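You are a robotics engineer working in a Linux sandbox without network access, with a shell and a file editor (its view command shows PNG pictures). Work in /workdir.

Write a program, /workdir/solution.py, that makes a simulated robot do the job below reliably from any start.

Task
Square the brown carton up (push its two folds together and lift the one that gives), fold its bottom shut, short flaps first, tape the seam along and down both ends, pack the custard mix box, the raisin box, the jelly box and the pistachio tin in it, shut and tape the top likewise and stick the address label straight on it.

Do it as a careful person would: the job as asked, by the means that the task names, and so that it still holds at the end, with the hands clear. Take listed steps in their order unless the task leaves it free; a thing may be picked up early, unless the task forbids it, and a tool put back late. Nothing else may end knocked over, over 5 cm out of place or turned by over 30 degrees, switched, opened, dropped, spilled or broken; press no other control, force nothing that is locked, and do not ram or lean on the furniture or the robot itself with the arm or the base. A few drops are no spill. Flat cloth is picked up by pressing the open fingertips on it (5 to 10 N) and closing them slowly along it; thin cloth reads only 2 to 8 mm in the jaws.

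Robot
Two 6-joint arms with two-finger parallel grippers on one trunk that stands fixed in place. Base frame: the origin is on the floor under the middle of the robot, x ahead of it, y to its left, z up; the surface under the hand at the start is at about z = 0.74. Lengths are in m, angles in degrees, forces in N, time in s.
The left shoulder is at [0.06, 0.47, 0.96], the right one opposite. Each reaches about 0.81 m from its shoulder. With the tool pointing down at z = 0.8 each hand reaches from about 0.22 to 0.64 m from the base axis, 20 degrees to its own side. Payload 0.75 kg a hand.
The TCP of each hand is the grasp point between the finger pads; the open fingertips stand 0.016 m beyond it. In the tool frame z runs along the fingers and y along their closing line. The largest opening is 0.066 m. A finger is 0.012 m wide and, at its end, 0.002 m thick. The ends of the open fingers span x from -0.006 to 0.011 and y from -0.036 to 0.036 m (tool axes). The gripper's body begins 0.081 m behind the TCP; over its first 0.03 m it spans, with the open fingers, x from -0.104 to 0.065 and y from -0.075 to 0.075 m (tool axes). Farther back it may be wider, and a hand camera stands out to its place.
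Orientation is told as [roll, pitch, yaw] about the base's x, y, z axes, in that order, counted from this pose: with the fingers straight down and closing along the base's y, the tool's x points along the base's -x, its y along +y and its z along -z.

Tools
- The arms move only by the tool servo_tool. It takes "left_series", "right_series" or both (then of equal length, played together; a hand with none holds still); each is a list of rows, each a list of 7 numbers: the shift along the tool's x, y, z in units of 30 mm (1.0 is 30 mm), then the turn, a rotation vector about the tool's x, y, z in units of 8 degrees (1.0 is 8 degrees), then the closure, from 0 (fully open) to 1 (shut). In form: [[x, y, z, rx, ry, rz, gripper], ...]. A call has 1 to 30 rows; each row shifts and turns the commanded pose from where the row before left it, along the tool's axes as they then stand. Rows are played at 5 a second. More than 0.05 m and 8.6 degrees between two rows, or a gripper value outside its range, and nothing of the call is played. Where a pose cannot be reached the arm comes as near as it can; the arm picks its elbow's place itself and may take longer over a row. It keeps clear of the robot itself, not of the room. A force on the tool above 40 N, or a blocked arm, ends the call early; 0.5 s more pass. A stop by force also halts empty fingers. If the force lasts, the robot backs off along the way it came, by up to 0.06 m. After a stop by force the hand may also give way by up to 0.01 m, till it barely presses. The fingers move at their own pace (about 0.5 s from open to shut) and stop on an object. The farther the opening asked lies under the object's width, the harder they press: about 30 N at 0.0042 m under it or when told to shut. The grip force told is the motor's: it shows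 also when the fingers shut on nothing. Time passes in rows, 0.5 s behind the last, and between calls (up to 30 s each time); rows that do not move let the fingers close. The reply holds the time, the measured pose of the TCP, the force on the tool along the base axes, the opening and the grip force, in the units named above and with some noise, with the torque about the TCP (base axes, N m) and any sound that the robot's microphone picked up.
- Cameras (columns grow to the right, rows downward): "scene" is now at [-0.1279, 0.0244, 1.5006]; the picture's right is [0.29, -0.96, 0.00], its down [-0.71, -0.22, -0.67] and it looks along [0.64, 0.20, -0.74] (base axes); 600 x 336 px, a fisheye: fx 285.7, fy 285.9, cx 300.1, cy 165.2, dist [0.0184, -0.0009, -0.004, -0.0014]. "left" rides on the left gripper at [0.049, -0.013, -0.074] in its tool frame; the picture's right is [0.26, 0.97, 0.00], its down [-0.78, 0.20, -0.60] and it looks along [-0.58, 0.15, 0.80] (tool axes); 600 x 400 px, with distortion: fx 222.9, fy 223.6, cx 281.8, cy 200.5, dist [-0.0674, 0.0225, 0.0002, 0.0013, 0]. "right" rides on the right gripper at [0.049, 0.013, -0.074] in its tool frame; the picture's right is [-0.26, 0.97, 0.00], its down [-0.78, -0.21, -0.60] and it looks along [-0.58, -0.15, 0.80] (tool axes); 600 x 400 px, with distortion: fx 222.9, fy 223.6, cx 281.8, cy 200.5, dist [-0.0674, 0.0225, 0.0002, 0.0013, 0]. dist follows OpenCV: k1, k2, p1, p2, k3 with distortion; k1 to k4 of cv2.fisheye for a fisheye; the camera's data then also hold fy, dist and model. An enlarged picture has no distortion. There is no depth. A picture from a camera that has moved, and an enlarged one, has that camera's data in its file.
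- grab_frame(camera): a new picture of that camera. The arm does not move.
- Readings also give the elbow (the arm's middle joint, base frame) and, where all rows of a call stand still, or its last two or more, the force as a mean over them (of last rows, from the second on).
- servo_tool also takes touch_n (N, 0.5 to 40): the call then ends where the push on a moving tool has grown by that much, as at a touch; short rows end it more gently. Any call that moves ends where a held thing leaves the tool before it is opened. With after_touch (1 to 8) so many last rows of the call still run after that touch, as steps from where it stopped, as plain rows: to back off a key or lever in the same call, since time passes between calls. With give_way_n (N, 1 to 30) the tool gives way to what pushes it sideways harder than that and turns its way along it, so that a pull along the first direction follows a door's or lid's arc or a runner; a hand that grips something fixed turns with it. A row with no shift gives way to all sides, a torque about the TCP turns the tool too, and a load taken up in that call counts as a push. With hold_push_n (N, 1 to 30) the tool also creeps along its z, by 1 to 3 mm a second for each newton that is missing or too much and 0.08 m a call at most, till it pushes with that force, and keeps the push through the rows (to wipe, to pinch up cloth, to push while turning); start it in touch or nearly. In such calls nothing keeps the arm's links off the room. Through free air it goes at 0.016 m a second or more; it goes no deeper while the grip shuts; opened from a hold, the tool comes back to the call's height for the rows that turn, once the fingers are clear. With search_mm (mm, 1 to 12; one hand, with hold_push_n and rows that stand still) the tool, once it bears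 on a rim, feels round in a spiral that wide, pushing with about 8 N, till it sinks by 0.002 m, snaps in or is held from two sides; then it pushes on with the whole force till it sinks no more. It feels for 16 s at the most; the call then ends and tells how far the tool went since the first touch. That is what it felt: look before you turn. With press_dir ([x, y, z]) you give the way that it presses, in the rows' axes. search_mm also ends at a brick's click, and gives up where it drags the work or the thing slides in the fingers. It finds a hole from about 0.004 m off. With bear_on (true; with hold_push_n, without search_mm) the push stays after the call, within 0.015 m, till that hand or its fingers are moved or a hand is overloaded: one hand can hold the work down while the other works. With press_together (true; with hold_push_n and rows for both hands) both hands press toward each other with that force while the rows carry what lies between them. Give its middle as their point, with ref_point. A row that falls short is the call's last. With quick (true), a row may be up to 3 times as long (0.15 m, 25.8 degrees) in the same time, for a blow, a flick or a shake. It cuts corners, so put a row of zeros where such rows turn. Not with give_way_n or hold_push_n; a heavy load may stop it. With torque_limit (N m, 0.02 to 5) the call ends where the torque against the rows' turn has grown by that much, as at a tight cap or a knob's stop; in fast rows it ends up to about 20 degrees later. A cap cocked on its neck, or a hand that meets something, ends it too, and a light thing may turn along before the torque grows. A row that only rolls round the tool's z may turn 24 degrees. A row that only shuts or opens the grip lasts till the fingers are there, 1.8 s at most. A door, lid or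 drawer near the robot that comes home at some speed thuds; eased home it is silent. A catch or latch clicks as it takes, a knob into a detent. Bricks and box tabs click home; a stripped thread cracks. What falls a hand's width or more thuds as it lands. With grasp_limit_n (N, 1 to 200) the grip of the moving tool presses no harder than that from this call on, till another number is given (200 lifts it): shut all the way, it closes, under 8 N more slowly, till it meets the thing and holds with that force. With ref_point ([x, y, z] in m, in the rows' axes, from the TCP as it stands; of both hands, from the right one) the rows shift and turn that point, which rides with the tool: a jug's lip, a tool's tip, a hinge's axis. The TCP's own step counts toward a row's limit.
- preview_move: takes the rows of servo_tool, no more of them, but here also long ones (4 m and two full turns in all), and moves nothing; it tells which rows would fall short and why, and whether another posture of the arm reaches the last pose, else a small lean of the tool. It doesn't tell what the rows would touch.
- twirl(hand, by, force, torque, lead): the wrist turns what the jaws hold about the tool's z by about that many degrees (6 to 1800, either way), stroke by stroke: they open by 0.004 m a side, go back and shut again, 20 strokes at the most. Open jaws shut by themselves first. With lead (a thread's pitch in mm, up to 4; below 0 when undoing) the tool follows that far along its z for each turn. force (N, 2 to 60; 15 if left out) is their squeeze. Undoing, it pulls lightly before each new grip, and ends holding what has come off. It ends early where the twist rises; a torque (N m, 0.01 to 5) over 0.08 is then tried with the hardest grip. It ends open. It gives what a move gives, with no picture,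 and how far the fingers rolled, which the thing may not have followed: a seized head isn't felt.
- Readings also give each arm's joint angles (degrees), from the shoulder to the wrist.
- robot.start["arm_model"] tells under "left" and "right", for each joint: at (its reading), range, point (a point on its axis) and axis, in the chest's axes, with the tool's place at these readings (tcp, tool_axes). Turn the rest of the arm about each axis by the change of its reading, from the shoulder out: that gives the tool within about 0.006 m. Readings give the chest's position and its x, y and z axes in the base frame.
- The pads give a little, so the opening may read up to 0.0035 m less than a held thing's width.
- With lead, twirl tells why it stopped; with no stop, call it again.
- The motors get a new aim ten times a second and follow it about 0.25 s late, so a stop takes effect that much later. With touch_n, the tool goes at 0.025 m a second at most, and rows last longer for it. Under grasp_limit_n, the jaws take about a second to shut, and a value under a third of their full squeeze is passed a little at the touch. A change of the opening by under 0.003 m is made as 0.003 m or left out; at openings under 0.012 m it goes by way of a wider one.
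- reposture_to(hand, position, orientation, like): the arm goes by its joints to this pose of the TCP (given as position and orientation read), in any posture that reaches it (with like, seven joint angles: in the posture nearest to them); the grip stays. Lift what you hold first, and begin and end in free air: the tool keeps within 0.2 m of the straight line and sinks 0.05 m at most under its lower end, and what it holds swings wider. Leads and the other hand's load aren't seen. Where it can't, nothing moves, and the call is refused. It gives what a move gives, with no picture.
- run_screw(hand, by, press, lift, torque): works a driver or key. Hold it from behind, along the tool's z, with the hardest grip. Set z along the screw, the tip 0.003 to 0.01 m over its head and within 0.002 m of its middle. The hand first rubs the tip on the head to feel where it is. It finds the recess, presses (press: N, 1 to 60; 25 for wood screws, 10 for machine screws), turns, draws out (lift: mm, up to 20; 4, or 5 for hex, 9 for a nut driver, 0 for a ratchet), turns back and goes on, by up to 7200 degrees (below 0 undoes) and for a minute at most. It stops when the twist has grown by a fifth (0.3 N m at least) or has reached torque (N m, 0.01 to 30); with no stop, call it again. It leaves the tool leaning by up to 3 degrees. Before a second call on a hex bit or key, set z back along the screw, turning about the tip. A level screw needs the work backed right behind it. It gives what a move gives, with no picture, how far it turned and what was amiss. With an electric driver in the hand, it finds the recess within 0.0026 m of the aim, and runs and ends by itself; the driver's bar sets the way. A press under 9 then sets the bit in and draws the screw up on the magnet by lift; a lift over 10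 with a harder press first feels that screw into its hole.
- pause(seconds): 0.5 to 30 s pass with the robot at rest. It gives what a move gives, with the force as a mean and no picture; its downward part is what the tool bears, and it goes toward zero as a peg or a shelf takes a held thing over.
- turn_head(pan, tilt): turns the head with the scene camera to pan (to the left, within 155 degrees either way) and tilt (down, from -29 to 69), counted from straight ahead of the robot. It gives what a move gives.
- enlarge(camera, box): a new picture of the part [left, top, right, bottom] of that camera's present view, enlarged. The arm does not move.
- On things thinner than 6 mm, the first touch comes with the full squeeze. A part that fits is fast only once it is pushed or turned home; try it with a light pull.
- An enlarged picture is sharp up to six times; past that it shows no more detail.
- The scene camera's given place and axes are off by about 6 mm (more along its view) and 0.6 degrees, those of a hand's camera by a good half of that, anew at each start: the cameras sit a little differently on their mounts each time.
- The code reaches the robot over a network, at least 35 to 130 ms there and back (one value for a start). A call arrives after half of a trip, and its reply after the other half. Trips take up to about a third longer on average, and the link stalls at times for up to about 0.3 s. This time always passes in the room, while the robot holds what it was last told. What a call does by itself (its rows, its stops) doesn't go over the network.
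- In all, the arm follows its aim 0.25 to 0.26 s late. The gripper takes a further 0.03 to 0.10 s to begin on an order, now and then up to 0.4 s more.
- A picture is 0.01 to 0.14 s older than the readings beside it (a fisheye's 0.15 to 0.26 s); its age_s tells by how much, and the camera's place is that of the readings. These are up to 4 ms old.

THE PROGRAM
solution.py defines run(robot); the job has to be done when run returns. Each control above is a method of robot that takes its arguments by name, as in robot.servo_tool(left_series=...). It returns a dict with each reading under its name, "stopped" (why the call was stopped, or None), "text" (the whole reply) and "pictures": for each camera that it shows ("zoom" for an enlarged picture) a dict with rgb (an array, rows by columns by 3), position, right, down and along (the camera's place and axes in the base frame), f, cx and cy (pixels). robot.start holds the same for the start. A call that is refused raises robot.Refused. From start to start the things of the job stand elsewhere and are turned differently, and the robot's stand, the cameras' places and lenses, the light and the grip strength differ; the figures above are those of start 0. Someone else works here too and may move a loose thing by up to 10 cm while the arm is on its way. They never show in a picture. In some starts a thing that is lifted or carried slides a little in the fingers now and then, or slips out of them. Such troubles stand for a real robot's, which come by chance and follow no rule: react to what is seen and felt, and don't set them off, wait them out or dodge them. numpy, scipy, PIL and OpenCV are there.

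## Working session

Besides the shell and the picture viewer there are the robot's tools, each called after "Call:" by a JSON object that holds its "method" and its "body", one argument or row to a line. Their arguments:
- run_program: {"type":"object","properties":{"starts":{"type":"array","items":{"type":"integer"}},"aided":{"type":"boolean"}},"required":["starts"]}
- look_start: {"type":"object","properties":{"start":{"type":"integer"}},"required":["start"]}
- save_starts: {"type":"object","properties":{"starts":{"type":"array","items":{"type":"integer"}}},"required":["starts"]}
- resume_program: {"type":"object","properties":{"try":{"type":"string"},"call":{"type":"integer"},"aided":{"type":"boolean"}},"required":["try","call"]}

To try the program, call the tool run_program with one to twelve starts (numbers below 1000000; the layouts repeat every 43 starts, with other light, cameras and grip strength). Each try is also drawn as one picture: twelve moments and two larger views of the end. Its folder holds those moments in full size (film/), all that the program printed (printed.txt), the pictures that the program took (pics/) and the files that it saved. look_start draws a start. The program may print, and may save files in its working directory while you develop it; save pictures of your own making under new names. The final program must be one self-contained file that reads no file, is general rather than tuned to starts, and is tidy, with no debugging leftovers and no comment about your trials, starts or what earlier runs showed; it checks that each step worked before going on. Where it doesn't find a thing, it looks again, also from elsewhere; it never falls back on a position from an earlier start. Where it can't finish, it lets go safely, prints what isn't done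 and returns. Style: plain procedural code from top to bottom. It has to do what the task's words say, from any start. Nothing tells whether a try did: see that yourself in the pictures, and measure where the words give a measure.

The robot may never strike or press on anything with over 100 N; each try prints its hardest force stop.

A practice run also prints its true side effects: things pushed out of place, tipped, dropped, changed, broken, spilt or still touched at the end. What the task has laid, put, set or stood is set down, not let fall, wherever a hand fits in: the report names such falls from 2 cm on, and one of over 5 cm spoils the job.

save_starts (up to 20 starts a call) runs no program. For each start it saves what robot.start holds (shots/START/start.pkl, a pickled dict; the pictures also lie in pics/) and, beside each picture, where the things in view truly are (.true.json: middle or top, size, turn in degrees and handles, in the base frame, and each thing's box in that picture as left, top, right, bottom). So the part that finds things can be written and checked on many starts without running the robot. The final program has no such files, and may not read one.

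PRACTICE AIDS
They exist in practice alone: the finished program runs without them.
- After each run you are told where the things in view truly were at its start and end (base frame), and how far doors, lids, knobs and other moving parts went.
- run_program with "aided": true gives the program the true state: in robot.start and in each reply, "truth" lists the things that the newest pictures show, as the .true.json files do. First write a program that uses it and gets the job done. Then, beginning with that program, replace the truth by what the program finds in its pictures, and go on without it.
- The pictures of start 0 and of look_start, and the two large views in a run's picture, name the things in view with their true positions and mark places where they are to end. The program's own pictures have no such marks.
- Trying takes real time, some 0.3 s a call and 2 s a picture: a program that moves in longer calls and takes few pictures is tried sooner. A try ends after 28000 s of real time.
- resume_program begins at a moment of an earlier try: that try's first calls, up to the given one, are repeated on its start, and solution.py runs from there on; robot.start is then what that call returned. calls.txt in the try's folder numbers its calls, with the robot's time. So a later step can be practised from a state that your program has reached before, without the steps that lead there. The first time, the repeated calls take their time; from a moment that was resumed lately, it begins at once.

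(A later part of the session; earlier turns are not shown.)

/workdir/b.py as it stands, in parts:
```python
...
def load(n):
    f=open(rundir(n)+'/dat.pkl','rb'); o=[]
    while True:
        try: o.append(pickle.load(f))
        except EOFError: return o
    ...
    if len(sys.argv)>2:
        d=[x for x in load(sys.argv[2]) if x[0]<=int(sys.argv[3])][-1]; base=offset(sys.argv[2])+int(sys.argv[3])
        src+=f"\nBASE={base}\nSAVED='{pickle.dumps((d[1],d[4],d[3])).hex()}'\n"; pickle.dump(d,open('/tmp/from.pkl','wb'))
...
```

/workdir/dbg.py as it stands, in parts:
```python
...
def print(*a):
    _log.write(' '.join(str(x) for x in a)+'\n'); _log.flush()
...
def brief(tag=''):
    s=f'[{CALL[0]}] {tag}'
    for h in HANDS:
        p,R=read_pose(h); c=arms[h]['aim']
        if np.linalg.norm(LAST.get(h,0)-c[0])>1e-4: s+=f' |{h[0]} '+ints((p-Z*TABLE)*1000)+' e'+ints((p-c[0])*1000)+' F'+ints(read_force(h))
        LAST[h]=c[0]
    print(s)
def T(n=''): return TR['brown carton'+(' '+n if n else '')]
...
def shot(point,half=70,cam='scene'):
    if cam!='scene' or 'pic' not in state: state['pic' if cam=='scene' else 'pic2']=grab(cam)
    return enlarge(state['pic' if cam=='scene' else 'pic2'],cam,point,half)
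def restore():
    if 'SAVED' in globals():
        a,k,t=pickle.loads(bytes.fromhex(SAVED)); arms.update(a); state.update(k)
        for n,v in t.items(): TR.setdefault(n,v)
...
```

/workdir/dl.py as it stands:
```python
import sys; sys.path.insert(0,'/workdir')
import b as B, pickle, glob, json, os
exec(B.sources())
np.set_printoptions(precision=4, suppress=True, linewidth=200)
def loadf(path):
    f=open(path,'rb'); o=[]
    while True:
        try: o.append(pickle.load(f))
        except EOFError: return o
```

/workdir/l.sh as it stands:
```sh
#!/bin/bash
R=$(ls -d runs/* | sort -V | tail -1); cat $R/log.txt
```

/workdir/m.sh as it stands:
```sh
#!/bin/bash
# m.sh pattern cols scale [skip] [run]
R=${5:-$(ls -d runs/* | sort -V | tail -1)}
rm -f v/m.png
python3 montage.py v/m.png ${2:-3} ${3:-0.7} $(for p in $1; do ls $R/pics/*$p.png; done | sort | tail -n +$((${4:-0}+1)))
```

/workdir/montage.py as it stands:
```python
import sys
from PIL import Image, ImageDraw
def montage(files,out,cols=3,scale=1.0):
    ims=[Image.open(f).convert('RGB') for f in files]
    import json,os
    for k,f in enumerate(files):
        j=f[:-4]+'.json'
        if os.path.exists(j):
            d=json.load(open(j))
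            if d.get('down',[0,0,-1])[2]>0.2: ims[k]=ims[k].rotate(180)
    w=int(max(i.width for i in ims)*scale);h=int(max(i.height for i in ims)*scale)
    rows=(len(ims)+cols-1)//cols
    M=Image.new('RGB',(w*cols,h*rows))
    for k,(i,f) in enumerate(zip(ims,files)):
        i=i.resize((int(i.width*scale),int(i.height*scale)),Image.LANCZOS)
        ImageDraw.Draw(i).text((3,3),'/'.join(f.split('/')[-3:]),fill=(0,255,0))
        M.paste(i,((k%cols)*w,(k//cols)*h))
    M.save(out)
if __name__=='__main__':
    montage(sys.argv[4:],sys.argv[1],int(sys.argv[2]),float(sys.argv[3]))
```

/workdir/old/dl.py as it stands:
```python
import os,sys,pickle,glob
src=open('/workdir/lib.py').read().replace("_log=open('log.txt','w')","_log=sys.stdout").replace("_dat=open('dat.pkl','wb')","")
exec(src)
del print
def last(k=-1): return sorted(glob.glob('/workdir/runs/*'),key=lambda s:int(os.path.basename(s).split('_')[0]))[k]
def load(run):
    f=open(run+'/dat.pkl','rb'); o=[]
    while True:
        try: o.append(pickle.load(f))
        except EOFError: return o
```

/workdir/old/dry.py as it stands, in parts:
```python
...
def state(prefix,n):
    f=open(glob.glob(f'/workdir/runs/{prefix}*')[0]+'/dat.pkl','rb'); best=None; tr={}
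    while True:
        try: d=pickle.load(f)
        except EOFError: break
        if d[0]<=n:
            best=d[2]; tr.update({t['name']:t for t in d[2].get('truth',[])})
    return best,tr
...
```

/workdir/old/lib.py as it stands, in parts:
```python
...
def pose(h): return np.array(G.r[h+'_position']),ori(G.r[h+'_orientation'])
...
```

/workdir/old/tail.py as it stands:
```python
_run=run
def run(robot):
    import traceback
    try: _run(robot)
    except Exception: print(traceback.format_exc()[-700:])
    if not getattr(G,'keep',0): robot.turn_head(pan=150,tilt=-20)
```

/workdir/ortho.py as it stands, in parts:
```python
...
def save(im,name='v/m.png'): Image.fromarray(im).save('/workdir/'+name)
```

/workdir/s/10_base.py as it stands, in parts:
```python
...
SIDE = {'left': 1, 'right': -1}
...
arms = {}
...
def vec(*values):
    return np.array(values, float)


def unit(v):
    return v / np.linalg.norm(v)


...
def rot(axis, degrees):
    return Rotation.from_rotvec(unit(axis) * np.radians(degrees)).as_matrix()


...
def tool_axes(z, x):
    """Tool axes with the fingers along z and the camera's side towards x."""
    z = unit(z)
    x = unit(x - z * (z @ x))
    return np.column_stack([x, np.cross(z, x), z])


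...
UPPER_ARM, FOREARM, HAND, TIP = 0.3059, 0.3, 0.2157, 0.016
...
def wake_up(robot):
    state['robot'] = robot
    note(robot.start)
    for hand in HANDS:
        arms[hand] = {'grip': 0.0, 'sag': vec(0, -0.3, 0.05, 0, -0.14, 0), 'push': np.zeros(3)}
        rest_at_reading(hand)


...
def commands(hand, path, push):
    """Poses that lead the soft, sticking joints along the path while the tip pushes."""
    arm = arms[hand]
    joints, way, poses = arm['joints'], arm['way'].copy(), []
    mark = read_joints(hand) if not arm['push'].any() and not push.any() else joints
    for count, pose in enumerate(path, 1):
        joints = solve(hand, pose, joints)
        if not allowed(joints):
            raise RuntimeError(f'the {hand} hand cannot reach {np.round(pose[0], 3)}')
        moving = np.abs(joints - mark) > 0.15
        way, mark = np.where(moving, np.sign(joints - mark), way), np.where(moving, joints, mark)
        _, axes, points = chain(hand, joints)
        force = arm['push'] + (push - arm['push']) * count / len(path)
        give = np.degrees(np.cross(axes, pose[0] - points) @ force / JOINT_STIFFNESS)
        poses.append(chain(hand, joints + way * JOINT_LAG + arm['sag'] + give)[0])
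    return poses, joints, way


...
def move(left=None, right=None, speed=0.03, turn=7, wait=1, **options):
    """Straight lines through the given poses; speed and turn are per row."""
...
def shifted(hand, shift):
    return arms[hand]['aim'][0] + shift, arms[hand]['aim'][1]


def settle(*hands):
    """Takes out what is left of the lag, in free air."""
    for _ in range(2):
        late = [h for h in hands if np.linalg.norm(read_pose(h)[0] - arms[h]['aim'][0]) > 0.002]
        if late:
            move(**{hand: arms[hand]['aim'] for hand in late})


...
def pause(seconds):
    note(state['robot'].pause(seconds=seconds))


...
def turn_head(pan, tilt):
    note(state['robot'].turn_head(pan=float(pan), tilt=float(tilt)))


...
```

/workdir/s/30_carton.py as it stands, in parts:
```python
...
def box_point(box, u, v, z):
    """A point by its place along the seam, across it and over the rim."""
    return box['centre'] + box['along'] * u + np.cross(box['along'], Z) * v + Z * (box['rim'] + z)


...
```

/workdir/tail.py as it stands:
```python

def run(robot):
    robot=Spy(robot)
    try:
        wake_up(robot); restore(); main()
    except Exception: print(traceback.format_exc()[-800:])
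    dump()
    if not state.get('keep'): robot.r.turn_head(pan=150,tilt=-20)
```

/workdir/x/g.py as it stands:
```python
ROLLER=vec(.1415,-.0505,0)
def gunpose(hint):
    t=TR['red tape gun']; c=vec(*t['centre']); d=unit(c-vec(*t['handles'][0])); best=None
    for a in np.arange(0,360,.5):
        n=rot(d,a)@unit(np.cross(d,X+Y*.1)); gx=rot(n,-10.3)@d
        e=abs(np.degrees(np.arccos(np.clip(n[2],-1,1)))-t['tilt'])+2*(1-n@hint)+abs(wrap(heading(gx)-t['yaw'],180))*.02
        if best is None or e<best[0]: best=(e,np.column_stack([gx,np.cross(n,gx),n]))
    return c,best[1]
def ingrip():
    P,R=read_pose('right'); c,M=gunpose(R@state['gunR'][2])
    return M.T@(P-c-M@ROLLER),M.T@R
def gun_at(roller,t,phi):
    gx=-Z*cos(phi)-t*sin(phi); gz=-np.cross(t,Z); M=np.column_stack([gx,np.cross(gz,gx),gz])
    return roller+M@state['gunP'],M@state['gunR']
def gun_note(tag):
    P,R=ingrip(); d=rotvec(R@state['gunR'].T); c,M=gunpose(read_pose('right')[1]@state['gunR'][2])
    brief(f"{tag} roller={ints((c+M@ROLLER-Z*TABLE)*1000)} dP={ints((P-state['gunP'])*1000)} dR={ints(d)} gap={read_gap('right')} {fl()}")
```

Call:
{"method": "resume_program", "body": {
  "try": "039_start19",
  "call": 98,
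  "aided": true
}}

```text
start 19: the program ran to its end; ended at 192 s after 25 calls; force stops 0; side effects: kit carton back bottom is still touched; kit carton front bottom is still touched; kit gun is still touched; picture: runs/040_start19/film.png
truly, at the start (base frame, m): brown carton middle [0.397, -0.025, 0.742], turned -90.0 degrees; custard mix box middle [0.288, 0.195, 0.771], turned -87.0 degrees; brown carton inside top [0.35, -0.025, 0.818], turned -90.0 degrees; raisin box middle [0.398, 0.19, 0.765], turned -87.0 degrees; jelly box middle [0.398, 0.31, 0.764], turned -3.0 degrees; pistachio tin middle [0.288, 0.32, 0.771], turned -90.0 degrees; address label middle [0.572, 0.2, 0.815], turned -90.0 degrees; brown carton left bottom flap middle [0.31, 0.005, 0.748], turned to 0.0 degrees (shut 90.0, open 0.0); brown carton front bottom flap middle [0.306, -0.025, 0.742], turned to 0.0 degrees (shut 90.0, open 0.0); brown carton left wall middle [0.397, 0.005, 0.748], turned to 2.0 degrees (shut 90.0, open 0.0); brown carton back bottom flap middle [0.306, -0.175, 0.751], turned to 0.0 degrees (shut 90.0, open 0.0); brown carton back wall middle [0.397, -0.175, 0.751], turned to 178.0 degrees (shut 90.0, open 0.0); brown carton left top flap middle [0.485, 0.005, 0.748], turned to 0.0 degrees (shut 90.0, open 0.0); brown carton front top flap middle [0.489, -0.025, 0.742], turned to 0.0 degrees (shut 90.0, open 0.0); brown carton back top flap middle [0.489, -0.175, 0.751], turned to 0.0 degrees (shut 90.0, open 0.0); goods board middle [0.348, 0.25, 0.745], turned -90.0 degrees
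truly, at the end (base frame, m): brown carton middle [0.275, -0.135, 0.869], turned -93.0 degrees; custard mix box middle [0.288, 0.195, 0.771], turned -87.0 degrees; brown carton inside top [0.351, -0.139, 0.916], turned -93.0 degrees; address label middle [0.572, 0.2, 0.815], turned -90.0 degrees; brown carton left bottom flap middle [0.355, -0.072, 0.918], turned to 90.0 degrees (shut 90.0, open 0.0); brown carton left wall middle [0.357, -0.034, 0.869], turned to 89.3 degrees (shut 90.0, open 0.0); red tape gun middle [0.33, -0.187, 1.073], turned 169.0 degrees; brown carton front bottom flap middle [0.313, -0.137, 0.922], turned to 90.3 degrees (shut 90.0, open 0.0); brown carton back bottom flap middle [0.39, -0.143, 0.922], turned to 90.3 degrees (shut 90.0, open 0.0); brown carton back wall middle [0.428, -0.145, 0.869], turned to 90.7 degrees (shut 90.0, open 0.0); brown carton right bottom flap middle [0.348, -0.209, 0.918], turned to 90.0 degrees (shut 90.0, open 0.0); brown carton right wall middle [0.345, -0.247, 0.869], turned to 89.3 degrees (shut 90.0, open 0.0); brown carton right top flap middle [0.345, -0.247, 0.782], turned to -0.0 degrees (shut 90.0, open 0.0); goods board middle [0.348, 0.25, 0.745], turned -90.0 degrees; label feeder middle [0.598, 0.2, 0.777], turned -90.0 degrees; carton leaflet middle [0.748, -0.16, 0.873], turned -90.0 degrees
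truly, parts that move: brown carton left bottom flap turns from 90 (shut) to 0 (open) degrees: 0 at the start, 0 to 90 on the way, 90 at the end; brown carton front bottom flap turns from 90 (shut) to 0 (open) degrees: 0 at the start, 0 to 90.3 on the way, 90.3 at the end; brown carton left wall turns from 90 (shut) to 0 (open) degrees: 2 at the start, 2 to 89.3 on the way, 89.3 at the end; brown carton back bottom flap turns from 90 (shut) to 0 (open) degrees: 0 at the start, 0 to 90.3 on the way, 90.3 at the end; brown carton back wall turns from 90 (shut) to 0 (open) degrees: 178 at the start, 90.7 to 178 on the way, 90.7 at the end; brown carton left top flap turns from 90 (shut) to 0 (open) degrees: 0 at the start, 0 to 0 on the way, 0 at the end; brown carton front top flap turns from 90 (shut) to 0 (open) degrees: 0 at the start, 0 to 2.2 on the way, 2.2 at the end; brown carton back top flap turns from 90 (shut) to 0 (open) degrees: 0 at the start, -1.1 to 0 on the way, -0.1 at the end
```

```bash
cd /workdir && ./l.sh && ./m.sh _zoom 2 0.8 1
```

```text
[4] near roller=341,-280,131 dP=0,3,1 dR=3,0,1 gap=0.0218 l=90 r=90 f=90 b=90 w=89.3 c=350,-139,916 -93 |l 353,-70,184 e-2,0,0 F0,1,21 |r 361,-319,310 e0,0,-1 F-1,-1,-4
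[8] wall roller=344,-260,130 dP=-1,-1,0 dR=-1,0,0 gap=0.0218 l=90 r=90 f=90 b=90 w=89.3 c=350,-139,916 -93 |r 362,-293,311 e0,3,0 F-1,-3,-4
[12] up roller=340,-260,181 dP=-1,1,-1 dR=2,0,0 gap=0.0218 l=90 r=90 f=90 b=90 w=89.3 c=350,-139,916 -93 |r 360,-294,362 e-1,3,1 F2,-1,-6
[16] edge roller=340,-254,189 dP=0,1,0 dR=-1,0,0 gap=0.0218 l=90 r=90 f=90 b=90 w=89.3 c=350,-139,916 -93 |r 362,-285,370 e-1,-3,-7 F-1,-4,-2
   R 18 {'heard': 'rip'}
[19] top roller=341,-254,190 dP=-2,0,0 dR=1,2,-10 gap=0.0241 l=90 r=90 f=90 b=90 w=89.3 c=351,-139,916 -93 |r 371,-238,373 e6,-13,-4 F0,-9,3
   R 22 {'heard': 'snap'}
[23] top roller=291,-129,200 dP=-7,0,-1 dR=-1,17,2 gap=0.0223 l=90 r=90 f=90 b=90 w=89.3 c=351,-139,916 -93 |r 365,-175,370 e-3,0,-7 F-1,-2,-1
['brown carton', 'custard mix box', 'brown carton inside', 'raisin box', 'jelly box', 'pistachio tin', 'address label', 'brown carton left bottom flap', 'brown carton left wall', 'red tape gun', 'brown carton front bottom flap', 'brown carton back bottom flap', 'brown carton back wall', 'brown carton right bottom flap', 'brown carton front top flap', 'brown carton back top flap', 'brown carton left top flap', 'brown carton right wall', 'brown carton right top flap', 'goods board', 'label feeder', 'carton leaflet']
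```

View /workdir/v/m.png

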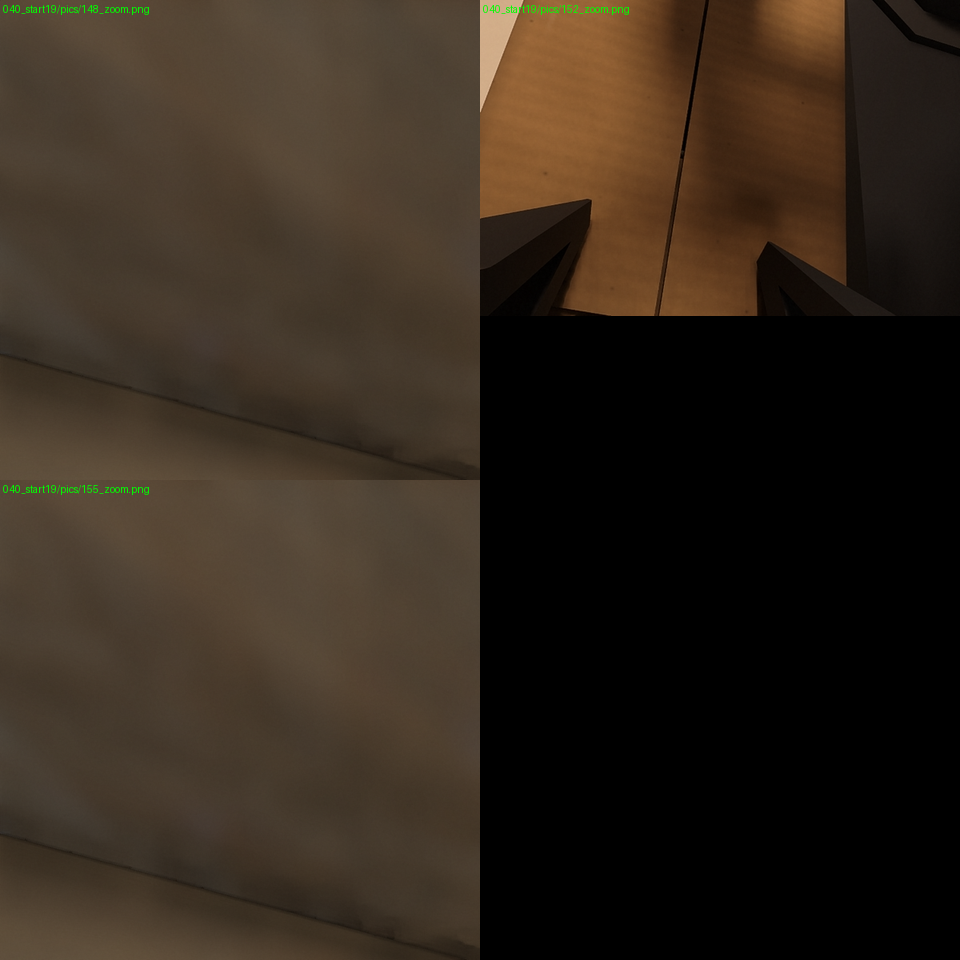

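```bash
cd /workdir && python3 - <<'E'
s=open('b.py').read()
s=s.replace("        d=[x for x in load","        assert int(sys.argv[3])<=load(sys.argv[2])[-1][0], 'beyond the end'\n        d=[x for x in load")
open('b.py','w').write(s)
E
cat > x/a.py <<'E'
def main():
    box=state['box']; t=box['along']
    move(right=shifted('right',Z*.04),speed=.01); brief()
    move(right=shifted('right',Z*.02-Y*.2-X*.05),speed=.02); brief()
    turn_head(-8,50); shot(box_point(box,0,0,0),60)
E
./b.py g,a 40 23; python3 dry.py | tail -30
```

```text
resume 040_start19 121
dry ok
```

Call:
{"method": "resume_program", "body": {
  "try": "040_start19",
  "call": 121,
  "aided": true
}}

```text
start 19: the program ran to its end; ended at 202 s after 6 calls; force stops 0; side effects: kit carton back bottom is still touched; kit carton front bottom is still touched; kit gun is still touched; picture: runs/041_start19/film.png
truly, at the start (base frame, m): brown carton middle [0.397, -0.025, 0.742], turned -90.0 degrees; custard mix box middle [0.288, 0.195, 0.771], turned -87.0 degrees; brown carton inside top [0.35, -0.025, 0.818], turned -90.0 degrees; raisin box middle [0.398, 0.19, 0.765], turned -87.0 degrees; jelly box middle [0.398, 0.31, 0.764], turned -3.0 degrees; pistachio tin middle [0.288, 0.32, 0.771], turned -90.0 degrees; address label middle [0.572, 0.2, 0.815], turned -90.0 degrees; brown carton left bottom flap middle [0.31, 0.005, 0.748], turned to 0.0 degrees (shut 90.0, open 0.0); brown carton front bottom flap middle [0.306, -0.025, 0.742], turned to 0.0 degrees (shut 90.0, open 0.0); brown carton left wall middle [0.397, 0.005, 0.748], turned to 2.0 degrees (shut 90.0, open 0.0); brown carton back bottom flap middle [0.306, -0.175, 0.751], turned to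 0.0 degrees (shut 90.0, open 0.0); brown carton back wall middle [0.397, -0.175, 0.751], turned to 178.0 degrees (shut 90.0, open 0.0); brown carton left top flap middle [0.485, 0.005, 0.748], turned to 0.0 degrees (shut 90.0, open 0.0); brown carton front top flap middle [0.489, -0.025, 0.742], turned to 0.0 degrees (shut 90.0, open 0.0); brown carton back top flap middle [0.489, -0.175, 0.751], turned to 0.0 degrees (shut 90.0, open 0.0); goods board middle [0.348, 0.25, 0.745], turned -90.0 degrees
truly, at the end (base frame, m): brown carton middle [0.275, -0.135, 0.869], turned -93.0 degrees; brown carton inside top [0.351, -0.139, 0.916], turned -93.0 degrees; address label middle [0.572, 0.2, 0.815], turned -90.0 degrees; brown carton left bottom flap middle [0.355, -0.072, 0.918], turned to 90.0 degrees (shut 90.0, open 0.0); brown carton left wall middle [0.357, -0.034, 0.869], turned to 89.3 degrees (shut 90.0, open 0.0); red tape gun middle [0.285, -0.392, 1.142], turned 170.0 degrees; brown carton front bottom flap middle [0.313, -0.137, 0.922], turned to 90.3 degrees (shut 90.0, open 0.0); brown carton back bottom flap middle [0.39, -0.143, 0.922], turned to 90.3 degrees (shut 90.0, open 0.0); brown carton back wall middle [0.428, -0.145, 0.869], turned to 90.7 degrees (shut 90.0, open 0.0); brown carton right bottom flap middle [0.348, -0.209, 0.918], turned to 90.0 degrees (shut 90.0, open 0.0); brown carton left top flap middle [0.357, -0.034, 0.781], turned to 0.0 degrees (shut 90.0, open 0.0); brown carton front top flap middle [0.275, -0.135, 0.778], turned to 1.2 degrees (shut 90.0, open 0.0); brown carton right wall middle [0.345, -0.247, 0.869], turned to 89.3 degrees (shut 90.0, open 0.0); brown carton right top flap middle [0.345, -0.247, 0.782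], turned to -0.0 degrees (shut 90.0, open 0.0); goods board middle [0.348, 0.25, 0.745], turned -90.0 degrees; label feeder middle [0.598, 0.2, 0.777], turned -90.0 degrees
truly, parts that move: brown carton left bottom flap turns from 90 (shut) to 0 (open) degrees: 0 at the start, 0 to 90 on the way, 90 at the end; brown carton front bottom flap turns from 90 (shut) to 0 (open) degrees: 0 at the start, 0 to 90.3 on the way, 90.3 at the end; brown carton left wall turns from 90 (shut) to 0 (open) degrees: 2 at the start, 2 to 89.3 on the way, 89.3 at the end; brown carton back bottom flap turns from 90 (shut) to 0 (open) degrees: 0 at the start, 0 to 90.3 on the way, 90.3 at the end; brown carton back wall turns from 90 (shut) to 0 (open) degrees: 178 at the start, 90.7 to 178 on the way, 90.7 at the end; brown carton left top flap turns from 90 (shut) to 0 (open) degrees: 0 at the start, 0 to 0 on the way, 0 at the end; brown carton front top flap turns from 90 (shut) to 0 (open) degrees: 0 at the start, 0 to 2.2 on the way, 1.2 at the end; brown carton back top flap turns from 90 (shut) to 0 (open) degrees: 0 at the start, 0 to 0 on the way, 0 at the end
```

```bash
cd /workdir && ./l.sh && python3 montage.py v/m.png 2 0.9 $(ls runs/041*/pics/*zoom.png | tail -1) $(ls runs/040*/pics/*zoom.png | tail -2| head -1)
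```

```text
[1]  |l 352,-70,184 e-2,0,0 F0,0,20 |r 366,-173,413 e-2,3,-4 F-1,-4,-7
[2]  |r 316,-381,440 e-1,-5,3 F0,2,-1
```

View /workdir/v/m.png

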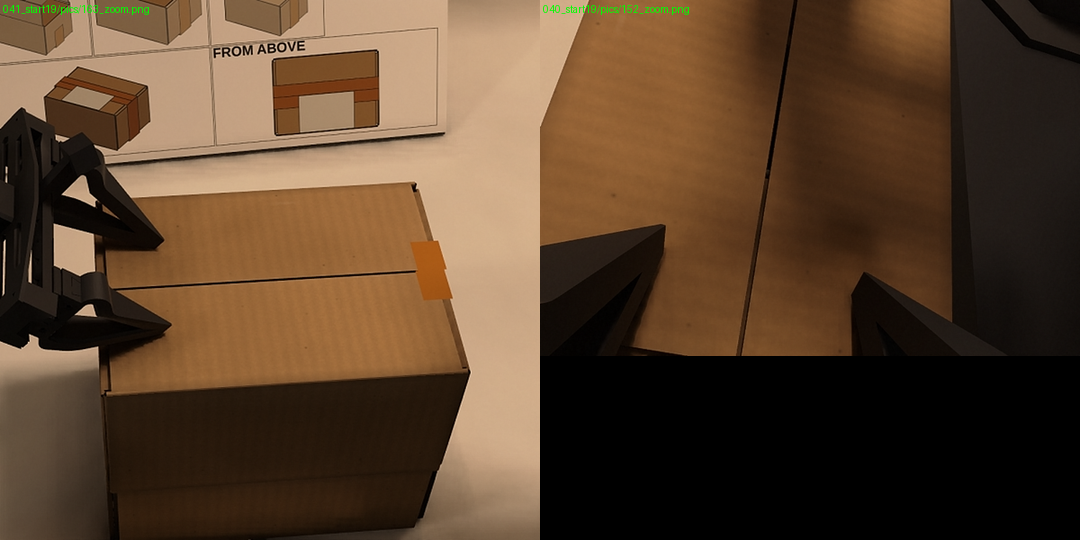

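```bash
cd /workdir && cat >> x/g.py <<'E'
def cam_pose(hand,point,frm,dist,up=Z):
    """pose whose camera looks at point from direction frm"""
    s=-SIDE[hand]; cam=vec(.049,.013*s,-.074-TIP); look=vec(-.58,-.15*s,.8); frm=unit(frm)
    A=tool_axes(look,X); R=tool_axes(-frm,up)@A.T
    return point+frm*dist-R@cam,R
def look_wall(box):
    t=box['along']; move(right=shifted('right',Z*.04),speed=.01); brief('lifted')
    move(right=shifted('right',Z*.02-Y*.25),speed=.02); brief('away')
    shot(box_point(box,0,0,0),60)
    P,R=arms['right']['aim']; move(right=(vec(.36,-.42,1.1),rot(Z,50)@R)); shot(box_point(box,-.105,0,-.02),60,'right')
E
cat > x/a.py <<'E'
def main():
    box=state['box']; t=box['along']; state['gunP'],state['gunR']=ingrip(); turn_head(-8,50)
    def go(u,z,phi,F=0*Z,v=.006,**k): move(right=gun_at(box_point(box,u,0,z),t,phi),speed=v,free=k.get('free',False),push={'right':F})
    U=-.109-.012
    go(U-.025,-.05,0,v=.02,free=True); settle('right'); gun_note('near'); state['gunP'],state['gunR']=ingrip()
    go(U-.005,-.05,0); go(U,-.05,0,t*4); pause(1); gun_note('wall')
    go(U,-.025,0,t*4); gun_note('up')
    go(U,-.0,0,t*4); gun_note('up')
    go(U+.002,.017,0); go(-.105,.02,0); gun_note('edge')
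    go(-.1,.015,0,-Z*6); gun_note('land')
    for u in (-.075,-.05,-.025,0): go(u,.015,0,-Z*6+t*2); gun_note('top')
    look_wall(box)
E
./b.py g,a 39 14; python3 dry.py | tail -30
```

```text
resume 039_start19 97
Traceback (most recent call last):
  File "/workdir/dry.py", line 57, in <module>
    L['wake_up'](L['Spy'](Mock())); L['restore'](); L['main'](); print('dry ok')
                                                    ~~~~~~~~~^^
  File "<string>", line 575, in main
  File "<string>", line 563, in look_wall
  File "<string>", line 225, in move
  File "<string>", line 184, in play
  File "<string>", line 171, in commands
RuntimeError: the right hand cannot reach [ 0.357 -0.4    1.142]
```

Call:
{"method": "resume_program", "body": {
  "try": "039_start19",
  "call": 97,
  "aided": true
}}

```text
start 19: the program ran to its end; ended at 203 s after 21 calls; force stops 0; side effects: kit carton back bottom is still touched; kit carton front bottom is still touched; kit gun is still touched; picture: runs/042_start19/film.png
truly, at the start (base frame, m): brown carton middle [0.397, -0.025, 0.742], turned -90.0 degrees; custard mix box middle [0.288, 0.195, 0.771], turned -87.0 degrees; brown carton inside top [0.35, -0.025, 0.818], turned -90.0 degrees; raisin box middle [0.398, 0.19, 0.765], turned -87.0 degrees; jelly box middle [0.398, 0.31, 0.764], turned -3.0 degrees; pistachio tin middle [0.288, 0.32, 0.771], turned -90.0 degrees; address label middle [0.572, 0.2, 0.815], turned -90.0 degrees; brown carton left bottom flap middle [0.31, 0.005, 0.748], turned to 0.0 degrees (shut 90.0, open 0.0); brown carton front bottom flap middle [0.306, -0.025, 0.742], turned to 0.0 degrees (shut 90.0, open 0.0); brown carton left wall middle [0.397, 0.005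, 0.748], turned to 2.0 degrees (shut 90.0, open 0.0); brown carton back bottom flap middle [0.306, -0.175, 0.751], turned to 0.0 degrees (shut 90.0, open 0.0); brown carton back wall middle [0.397, -0.175, 0.751], turned to 178.0 degrees (shut 90.0, open 0.0); brown carton left top flap middle [0.485, 0.005, 0.748], turned to 0.0 degrees (shut 90.0, open 0.0); brown carton front top flap middle [0.489, -0.025, 0.742], turned to 0.0 degrees (shut 90.0, open 0.0); brown carton back top flap middle [0.489, -0.175, 0.751], turned to 0.0 degrees (shut 90.0, open 0.0); goods board middle [0.348, 0.25, 0.745], turned -90.0 degrees
truly, at the end (base frame, m): brown carton middle [0.275, -0.135, 0.869], turned -93.0 degrees; brown carton inside top [0.351, -0.139, 0.916], turned -93.0 degrees; address label middle [0.572, 0.2, 0.815], turned -90.0 degrees; brown carton left bottom flap middle [0.355, -0.072, 0.918], turned to 90.0 degrees (shut 90.0, open 0.0); brown carton left wall middle [0.357, -0.034, 0.869], turned to 89.3 degrees (shut 90.0, open 0.0); red tape gun middle [0.349, -0.446, 1.143], turned 58.0 degrees; brown carton front bottom flap middle [0.313, -0.137, 0.922], turned to 90.3 degrees (shut 90.0, open 0.0); brown carton back bottom flap middle [0.39, -0.143, 0.922], turned to 90.3 degrees (shut 90.0, open 0.0); brown carton back wall middle [0.428, -0.145, 0.869], turned to 90.7 degrees (shut 90.0, open 0.0); brown carton right bottom flap middle [0.348, -0.209, 0.918], turned to 90.0 degrees (shut 90.0, open 0.0); brown carton left top flap middle [0.357, -0.034, 0.781], turned to 0.0 degrees (shut 90.0, open 0.0); brown carton front top flap middle [0.275, -0.135, 0.778], turned to 1.0 degrees (shut 90.0, open 0.0); brown carton right wall middle [0.346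, -0.247, 0.869], turned to 89.3 degrees (shut 90.0, open 0.0); brown carton right top flap middle [0.345, -0.247, 0.782], turned to -0.0 degrees (shut 90.0, open 0.0); goods board middle [0.348, 0.25, 0.745], turned -90.0 degrees; label feeder middle [0.598, 0.2, 0.777], turned -90.0 degrees
truly, parts that move: brown carton left bottom flap turns from 90 (shut) to 0 (open) degrees: 0 at the start, 0 to 90 on the way, 90 at the end; brown carton front bottom flap turns from 90 (shut) to 0 (open) degrees: 0 at the start, 0 to 90.3 on the way, 90.3 at the end; brown carton left wall turns from 90 (shut) to 0 (open) degrees: 2 at the start, 2 to 89.3 on the way, 89.3 at the end; brown carton back bottom flap turns from 90 (shut) to 0 (open) degrees: 0 at the start, 0 to 90.3 on the way, 90.3 at the end; brown carton back wall turns from 90 (shut) to 0 (open) degrees: 178 at the start, 90.7 to 178 on the way, 90.7 at the end; brown carton left top flap turns from 90 (shut) to 0 (open) degrees: 0 at the start, 0 to 0 on the way, 0 at the end; brown carton front top flap turns from 90 (shut) to 0 (open) degrees: 0 at the start, 0 to 2.2 on the way, 1 at the end; brown carton back top flap turns from 90 (shut) to 0 (open) degrees: 0 at the start, -1.1 to 0 on the way, -0 at the end
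```

```bash
cd /workdir && ./l.sh | sed 's/l=90 r=90 f=90 b=90//' && ./m.sh _zoom 2 0.8 1
```

```text
[4] near roller=342,-282,131 dP=0,3,0 dR=3,0,1 gap=0.0218  w=89.3 c=350,-139,916 -93 |l 353,-70,184 e-2,0,0 F0,0,21 |r 361,-319,311 e0,-1,0 F0,-1,-2
[7] wall roller=341,-263,126 dP=0,-1,1 dR=-2,0,-1 gap=0.0218  w=89.3 c=350,-139,916 -93 |r 359,-292,307 e-2,5,-4 F-2,-4,-6
[8] up roller=339,-262,153 dP=0,0,0 dR=1,0,0 gap=0.0218  w=89.3 c=350,-139,916 -93 |r 359,-292,334 e-3,4,-2 F0,-1,-6
[9] up roller=339,-262,178 dP=0,0,0 dR=1,0,0 gap=0.0218  w=89.3 c=350,-139,916 -93 |r 359,-292,359 e-3,4,-2 F0,-1,-6
[11] edge roller=339,-247,196 dP=0,1,0 dR=2,1,0 gap=0.0218  w=89.3 c=350,-139,916 -93 |r 362,-281,377 e0,-1,-5 F-1,-3,-6
   R 12 {'heard': 'rip'}
[12] land roller=344,-239,196 dP=0,0,0 dR=0,0,0 gap=0.0218  w=89.3 c=351,-139,916 -93 |r 363,-277,376 e0,-1,-1 F0,-2,9
   R 13 {'heard': 'rip'}
[13] top roller=343,-211,196 dP=0,1,-1 dR=1,0,0 gap=0.0218  w=89.3 c=351,-139,916 -93 |r 364,-249,376 e0,1,-1 F-1,-4,3
   R 14 {'heard': 'rip'}
[14] top roller=342,-186,196 dP=0,0,0 dR=1,1,0 gap=0.0218  w=89.3 c=351,-139,916 -93 |r 364,-223,376 e-1,2,-1 F-2,-3,6
   R 15 {'heard': 'rip'}
[15] top roller=340,-161,196 dP=-1,2,-1 dR=5,1,0 gap=0.0218  w=89.3 c=351,-139,916 -93 |r 366,-198,376 e-1,2,0 F-1,-4,6
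   R 16 {'heard': 'rip'}
[16] top roller=342,-138,195 dP=-1,2,-1 dR=5,1,0 gap=0.0218  w=89.3 c=351,-139,916 -93 |r 367,-173,377 e-1,2,0 F-1,-4,5
[17] lifted |r 364,-173,410 e-3,3,-7 F0,-2,-6
   R 18 {'heard': 'snap'}
[18] away |r 366,-432,439 e-2,-6,3 F2,2,-1
y", line 575, in main
    look_wall(box)
    ~~~~~~~~~^^^^^
  File "solution.py", line 563, in look_wall
    P,R=arms['right']['aim']; move(right=(vec(.36,-.42,1.1),rot(Z,50)@R)); shot(box_point(box,-.105,0,-.02),60,'right')
                              ~~~~^^^^^^^^^^^^^^^^^^^^^^^^^^^^^^^^^^^^^^^
  File "solution.py", line 225, in move
    return play({hand: path[1:] + path[-1:] * wait for hand, path in paths.items()}, **options)
  File "solution.py", line 184, in play
    plans = {hand: commands(hand, paths[hand], push[hand]) for hand in paths}
                   ~~~~~~~~^^^^^^^^^^^^^^^^^^^^^^^^^^^^^^^
  File "solution.py", line 171, in commands
    raise RuntimeError(f'the {hand} hand cannot reach {np.round(pose[0], 3)}')
RuntimeError: the right hand cannot reach [ 0.366 -0.424  1.157]
```

View /workdir/v/m.png

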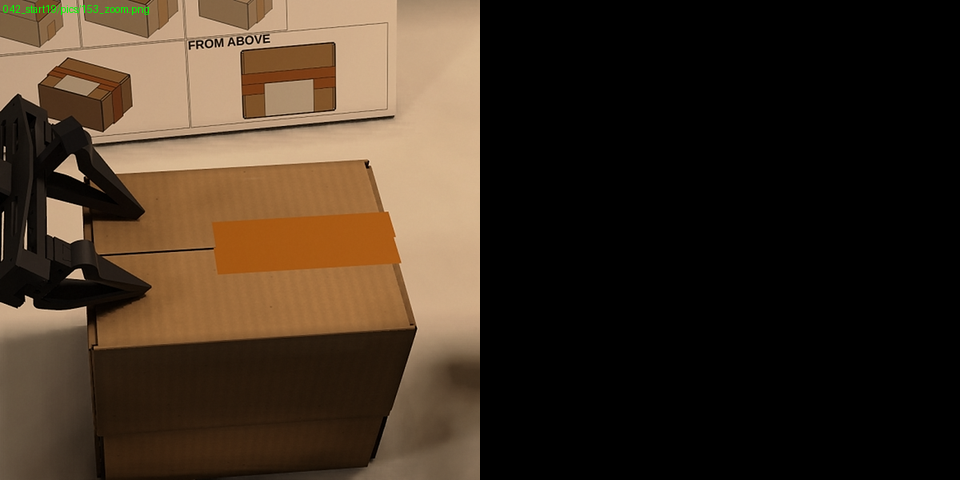

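```bash
cd /workdir && python3 - <<'E'
s=open('s/10_base.py').read()
s=s.replace("np.cross(axes, pose[0] - points) @ force","np.cross(axes, pose[0] + pose[1] @ arm['point'] - points) @ force")
s=s.replace("'push': np.zeros(3)}\n        rest_at","'push': np.zeros(3), 'point': np.zeros(3)}\n        rest_at")
open('s/10_base.py','w').write(s)
s=open('dbg.py').read()
s=s.replace("arms.update(a);","[arms[h].update(a[h]) for h in a];")
open('dbg.py','w').write(s)
s=open('x/g.py').read()
s=s.replace("    P,R=arms['right']['aim']; move(right=(vec(.36,-.42,1.1),rot(Z,50)@R));","    P,R=arms['right']['aim']; move(right=(vec(.42,-.40,1.02),rot(Z,35)@R));")
s=s.replace("move(right=shifted('right',Z*.02-Y*.25),speed=.02)","move(right=shifted('right',X*.03-Y*.2),speed=.02)")
s+='''def calib():
    state['gunP'],state['gunR']=ingrip(); arms['right']['point']=-state['gunR'].T@state['gunP']
def go(u,z,phi,F=0*Z,v=.006,**k):
    box=state['box']; move(right=gun_at(box_point(box,u,0,z),box['along'],phi),speed=v,free=k.get('free',False),push={'right':F})
'''
open('x/g.py','w').write(s)
E
cat > x/a.py <<'E'
def main():
    box=state['box']; t=box['along']; calib(); turn_head(-8,50)
    U=-.110-.012
    go(U-.025,-.07,-10,v=.02,free=True); settle('right'); gun_note('near'); calib()
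    go(U-.005,-.07,-10)
    for z,f in ((-.07,1),(-.06,1.5),(-.05,2),(-.04,2.5),(-.03,3),(-.02,4),(-.01,5)):
        go(U,z,-10,t*f,v=.004); gun_note(f'{z} {f}')
    go(U-.005,-.01,-10)
    look_wall(box)
E
./b.py g,a 39 14; python3 dry.py | tail -30
```

```text
resume 039_start19 97
Traceback (most recent call last):
  File "/workdir/dry.py", line 57, in <module>
    L['wake_up'](L['Spy'](Mock())); L['restore'](); L['main'](); print('dry ok')
                                                    ~~~~~~~~~^^
  File "<string>", line 576, in main
  File "<string>", line 561, in look_wall
  File "<string>", line 225, in move
  File "<string>", line 184, in play
  File "<string>", line 171, in commands
RuntimeError: the right hand cannot reach [ 0.347 -0.383  1.069]
```

```bash
cd /workdir && python3 - <<'E'
s=open('x/g.py').read()
i=s.index('def look_wall'); j=s.index('def calib')
s=s[:i]+'''def look_wall(box):
    move(right=shifted('right',Z*.04),speed=.01); brief('lifted')
    P,R=arms['right']['aim']; move(right=(vec(.43,-.36,1.14),rot(Z,25)@R)); brief('away')
    shot(box_point(box,0,0,0),60); q=shot(box_point(box,-.105,0,-.02),90,'right')
'''+s[j:]
open('x/g.py','w').write(s)
E
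./b.py g,a 39 14; python3 dry.py | tail -30
```

```text
resume 039_start19 97
Traceback (most recent call last):
  File "/workdir/dry.py", line 57, in <module>
    L['wake_up'](L['Spy'](Mock())); L['restore'](); L['main'](); print('dry ok')
                                                    ~~~~~~~~~^^
  File "<string>", line 575, in main
  File "<string>", line 561, in look_wall
  File "<string>", line 225, in move
  File "<string>", line 184, in play
  File "<string>", line 171, in commands
RuntimeError: the right hand cannot reach [ 0.375 -0.341  1.098]
```

```bash
cd /workdir && V=1 python3 dry.py | head -20 | cut -c1-60; python3 - <<'E'
from dl import *
d=pickle.load(open('/tmp/from.pkl','rb')); print(d[1]['right']['aim'], d[1]['right']['joints'])
E
```

```text
2 {'r': '37 -36 141 -46 32 -110'} 
3 {'r': '36 -36 142 -46 32 -109'} 
4 {'r': '24 -28 139 6 34 -157'} 
5 {'r': '26 -28 139 4 34 -155'} 
6 {'r': '26 -29 137 4 36 -154'} 
7 {'r': '26 -29 136 4 38 -154'} 
8 {'r': '26 -30 134 4 40 -153'} 
9 {'r': '26 -30 132 4 42 -153'} 
10 {'r': '26 -31 131 4 44 -152'} 
11 {'r': '27 -31 129 4 46 -152'} 
12 {'r': '24 -32 129 4 47 -155'} 
13 {'r': '24 -32 122 4 55 -155'} 
Traceback (most recent call last):
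  File "/workdir/dry.py", line 57, in <module>
    L['wake_up'](L['Spy'](Mock())); L['restore'](); L['main'
                                                    ~~~~~~~~
  File "<string>", line 575, in main
  File "<string>", line 561, in look_wall
  File "<string>", line 225, in move
  File "<string>", line 184, in play
(array([ 0.3583, -0.3441,  1.0825]), array([[ 0.2585, -0.0523,  0.9646],
       [-0.0135, -0.9986, -0.0506],
       [ 0.9659,  0.    , -0.2588]])) [ 56.5926 -33.9017 144.2056 -84.9859  56.7474 -75.2924]
```

```bash
cd /workdir && sed -i 's/move(right=(vec(.43,-.36,1.14),rot(Z,25)@R))/move(right=(vec(.42,-.38,1.14),rot(Z,-10)@R))/' x/g.py && ./b.py g,a 39 14; python3 dry.py | tail -3
```

```text
resume 039_start19 97
dry ok
```

Call:
{"method": "resume_program", "body": {
  "try": "039_start19",
  "call": 97,
  "aided": true
}}

```text
start 19: the program ran to its end; ended at 195 s after 20 calls; force stops 0; side effects: kit carton back bottom is still touched; kit carton front bottom is still touched; kit gun is still touched; picture: runs/043_start19/film.png
truly, at the start (base frame, m): brown carton middle [0.397, -0.025, 0.742], turned -90.0 degrees; custard mix box middle [0.288, 0.195, 0.771], turned -87.0 degrees; brown carton inside top [0.35, -0.025, 0.818], turned -90.0 degrees; raisin box middle [0.398, 0.19, 0.765], turned -87.0 degrees; jelly box middle [0.398, 0.31, 0.764], turned -3.0 degrees; pistachio tin middle [0.288, 0.32, 0.771], turned -90.0 degrees; address label middle [0.572, 0.2, 0.815], turned -90.0 degrees; brown carton left bottom flap middle [0.31, 0.005, 0.748], turned to 0.0 degrees (shut 90.0, open 0.0); brown carton front bottom flap middle [0.306, -0.025, 0.742], turned to 0.0 degrees (shut 90.0, open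 0.0); brown carton left wall middle [0.397, 0.005, 0.748], turned to 2.0 degrees (shut 90.0, open 0.0); brown carton back bottom flap middle [0.306, -0.175, 0.751], turned to 0.0 degrees (shut 90.0, open 0.0); brown carton back wall middle [0.397, -0.175, 0.751], turned to 178.0 degrees (shut 90.0, open 0.0); brown carton left top flap middle [0.485, 0.005, 0.748], turned to 0.0 degrees (shut 90.0, open 0.0); brown carton front top flap middle [0.489, -0.025, 0.742], turned to 0.0 degrees (shut 90.0, open 0.0); brown carton back top flap middle [0.489, -0.175, 0.751], turned to 0.0 degrees (shut 90.0, open 0.0); goods board middle [0.348, 0.25, 0.745], turned -90.0 degrees
truly, at the end (base frame, m): brown carton middle [0.274, -0.135, 0.869], turned -93.0 degrees; brown carton inside top [0.35, -0.139, 0.916], turned -93.0 degrees; raisin box middle [0.398, 0.19, 0.765], turned -87.0 degrees; brown carton left bottom flap middle [0.354, -0.072, 0.918], turned to 90.0 degrees (shut 90.0, open 0.0); brown carton left wall middle [0.356, -0.033, 0.869], turned to 89.3 degrees (shut 90.0, open 0.0); red tape gun middle [0.401, -0.384, 1.1], turned 73.0 degrees; brown carton front bottom flap middle [0.312, -0.137, 0.922], turned to 90.3 degrees (shut 90.0, open 0.0); brown carton back bottom flap middle [0.389, -0.143, 0.922], turned to 90.3 degrees (shut 90.0, open 0.0); brown carton back wall middle [0.427, -0.145, 0.869], turned to 90.7 degrees (shut 90.0, open 0.0); brown carton right bottom flap middle [0.347, -0.209, 0.918], turned to 90.0 degrees (shut 90.0, open 0.0); brown carton right wall middle [0.345, -0.247, 0.869], turned to 89.3 degrees (shut 90.0, open 0.0); brown carton right top flap middle [0.344, -0.247, 0.782], turned to -0.0 degrees (shut 90.0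, open 0.0); goods board middle [0.348, 0.25, 0.745], turned -90.0 degrees; label feeder middle [0.598, 0.2, 0.777], turned -90.0 degrees; carton leaflet middle [0.748, -0.16, 0.873], turned -90.0 degrees
truly, parts that move: brown carton left bottom flap turns from 90 (shut) to 0 (open) degrees: 0 at the start, 0 to 90 on the way, 90 at the end; brown carton front bottom flap turns from 90 (shut) to 0 (open) degrees: 0 at the start, 0 to 90.3 on the way, 90.3 at the end; brown carton left wall turns from 90 (shut) to 0 (open) degrees: 2 at the start, 2 to 89.3 on the way, 89.3 at the end; brown carton back bottom flap turns from 90 (shut) to 0 (open) degrees: 0 at the start, 0 to 90.3 on the way, 90.3 at the end; brown carton back wall turns from 90 (shut) to 0 (open) degrees: 178 at the start, 90.7 to 178 on the way, 90.7 at the end; brown carton left top flap turns from 90 (shut) to 0 (open) degrees: 0 at the start, 0 to 0 on the way, 0 at the end; brown carton front top flap turns from 90 (shut) to 0 (open) degrees: 0 at the start, 0 to 2.2 on the way, 1.8 at the end; brown carton back top flap turns from 90 (shut) to 0 (open) degrees: 0 at the start, 0 to 0 on the way, 0 at the end
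```

```bash
cd /workdir && ./l.sh | sed 's/l=90 r=90 f=90 b=90//' && ./m.sh _zoom 2 0.8 1
```

```text
[4] near roller=342,-283,114 dP=2,3,1 dR=4,-1,1 gap=0.0218  w=89.3 c=350,-139,916 -93 |l 353,-70,184 e-2,0,0 F0,0,21 |r 359,-350,283 e0,0,-1 F0,-1,-2
[6] -0.07 1 roller=341,-262,107 dP=-2,-1,-1 dR=0,0,-1 gap=0.0218  w=89.3 c=350,-139,916 -93 |r 359,-326,279 e-1,2,-2 F-2,-3,-5
[7] -0.06 1.5 roller=340,-260,120 dP=-1,-1,0 dR=-1,0,0 gap=0.0218  w=89.3 c=350,-139,916 -93 |r 357,-327,290 e-2,1,-1 F1,-1,-7
[8] -0.05 2 roller=340,-262,128 dP=-1,-1,-1 dR=-1,0,-1 gap=0.0218  w=89.3 c=350,-139,916 -93 |r 358,-326,299 e-2,1,-2 F1,-1,-7
[9] -0.04 2.5 roller=341,-262,138 dP=-1,0,0 dR=-2,0,-1 gap=0.0218  w=89.3 c=350,-139,916 -93 |r 358,-327,309 e-2,1,-2 F0,-2,-7
[10] -0.03 3 roller=340,-262,148 dP=-1,-1,-1 dR=0,0,-1 gap=0.0218  w=89.3 c=350,-139,916 -93 |r 358,-326,319 e-2,1,-1 F2,-1,-7
[11] -0.02 4 roller=339,-259,159 dP=-1,0,-1 dR=0,0,-1 gap=0.0219  w=89.3 c=350,-139,916 -93 |r 357,-326,329 e-3,1,-1 F1,-3,-7
   R 12 {'heard': 'rip'}
[12] -0.01 5 roller=340,-261,168 dP=-2,0,0 dR=-1,0,-3 gap=0.0221  w=89.3 c=350,-139,916 -93 |r 357,-324,341 e-3,3,0 F0,-4,-6
[14] lifted |r 356,-333,376 e-3,0,-5 F-2,-1,-6
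   R 15 {'heard': 'snap'}
[15] away |r 421,-379,399 e1,1,-1 F-4,-2,-6
```

View /workdir/v/m.png

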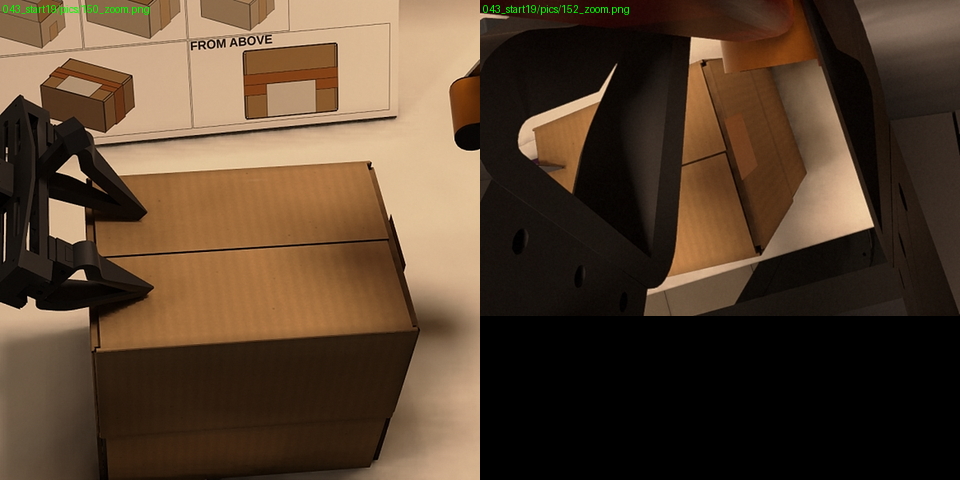

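```bash
cd /workdir && python3 - <<'E'
from PIL import Image
a=Image.open('runs/043_start19/pics/150_zoom.png').crop((430,230,560,400)).resize((390,510),Image.LANCZOS)
b=Image.open('runs/043_start19/pics/152_zoom.png').crop((270,90,400,260)).resize((390,510),Image.LANCZOS)
c=Image.open('runs/042_start19/pics/153_zoom.png').crop((430,230,560,400)).resize((390,510),Image.LANCZOS)
m=Image.new('RGB',(1170,510)); [m.paste(x.point(lambda v:min(255,int(v*1.6))),(390*i,0)) for i,x in enumerate((a,b,c))]; m.save('v/m.png')
E
```

```text
(no output)
```

View /workdir/v/m.png

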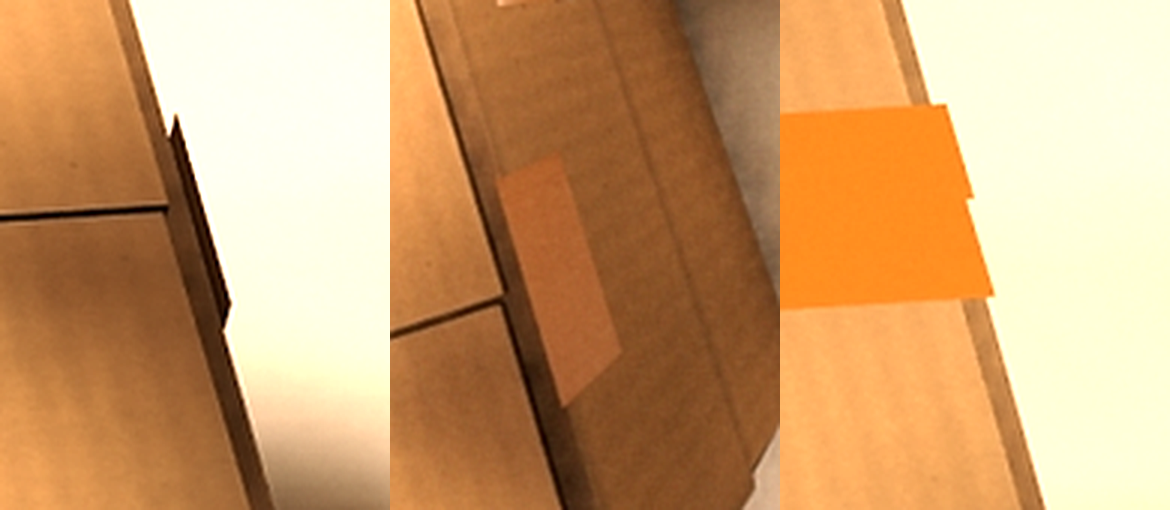

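```bash
cd /workdir && cat > x/a.py <<'E'
def main():
    box=state['box']; t=box['along']; calib(); turn_head(-8,50)
    U=-.110-.012
    go(U-.025,-.07,-10,v=.02,free=True); settle('right'); calib()
    for f in (1,2,3,4,5):
        go(U-.005,-.07,-10,v=.02); go(U,-.07,-10,t*f,v=.003); go(U,-.05,-10,t*f,v=.004); gun_note(f'{f}')
        go(U-.01,-.05,-10); go(U-.11,-.03,-10,v=.02); brief('back')
        if state['reply'].get('heard'): break
    look_wall(box)
E
./b.py g,a 39 14; python3 dry.py | tail -3
```

```text
resume 039_start19 97
  File "<string>", line 171, in commands
RuntimeError: the right hand cannot reach [ 0.336 -0.366  0.996]
```

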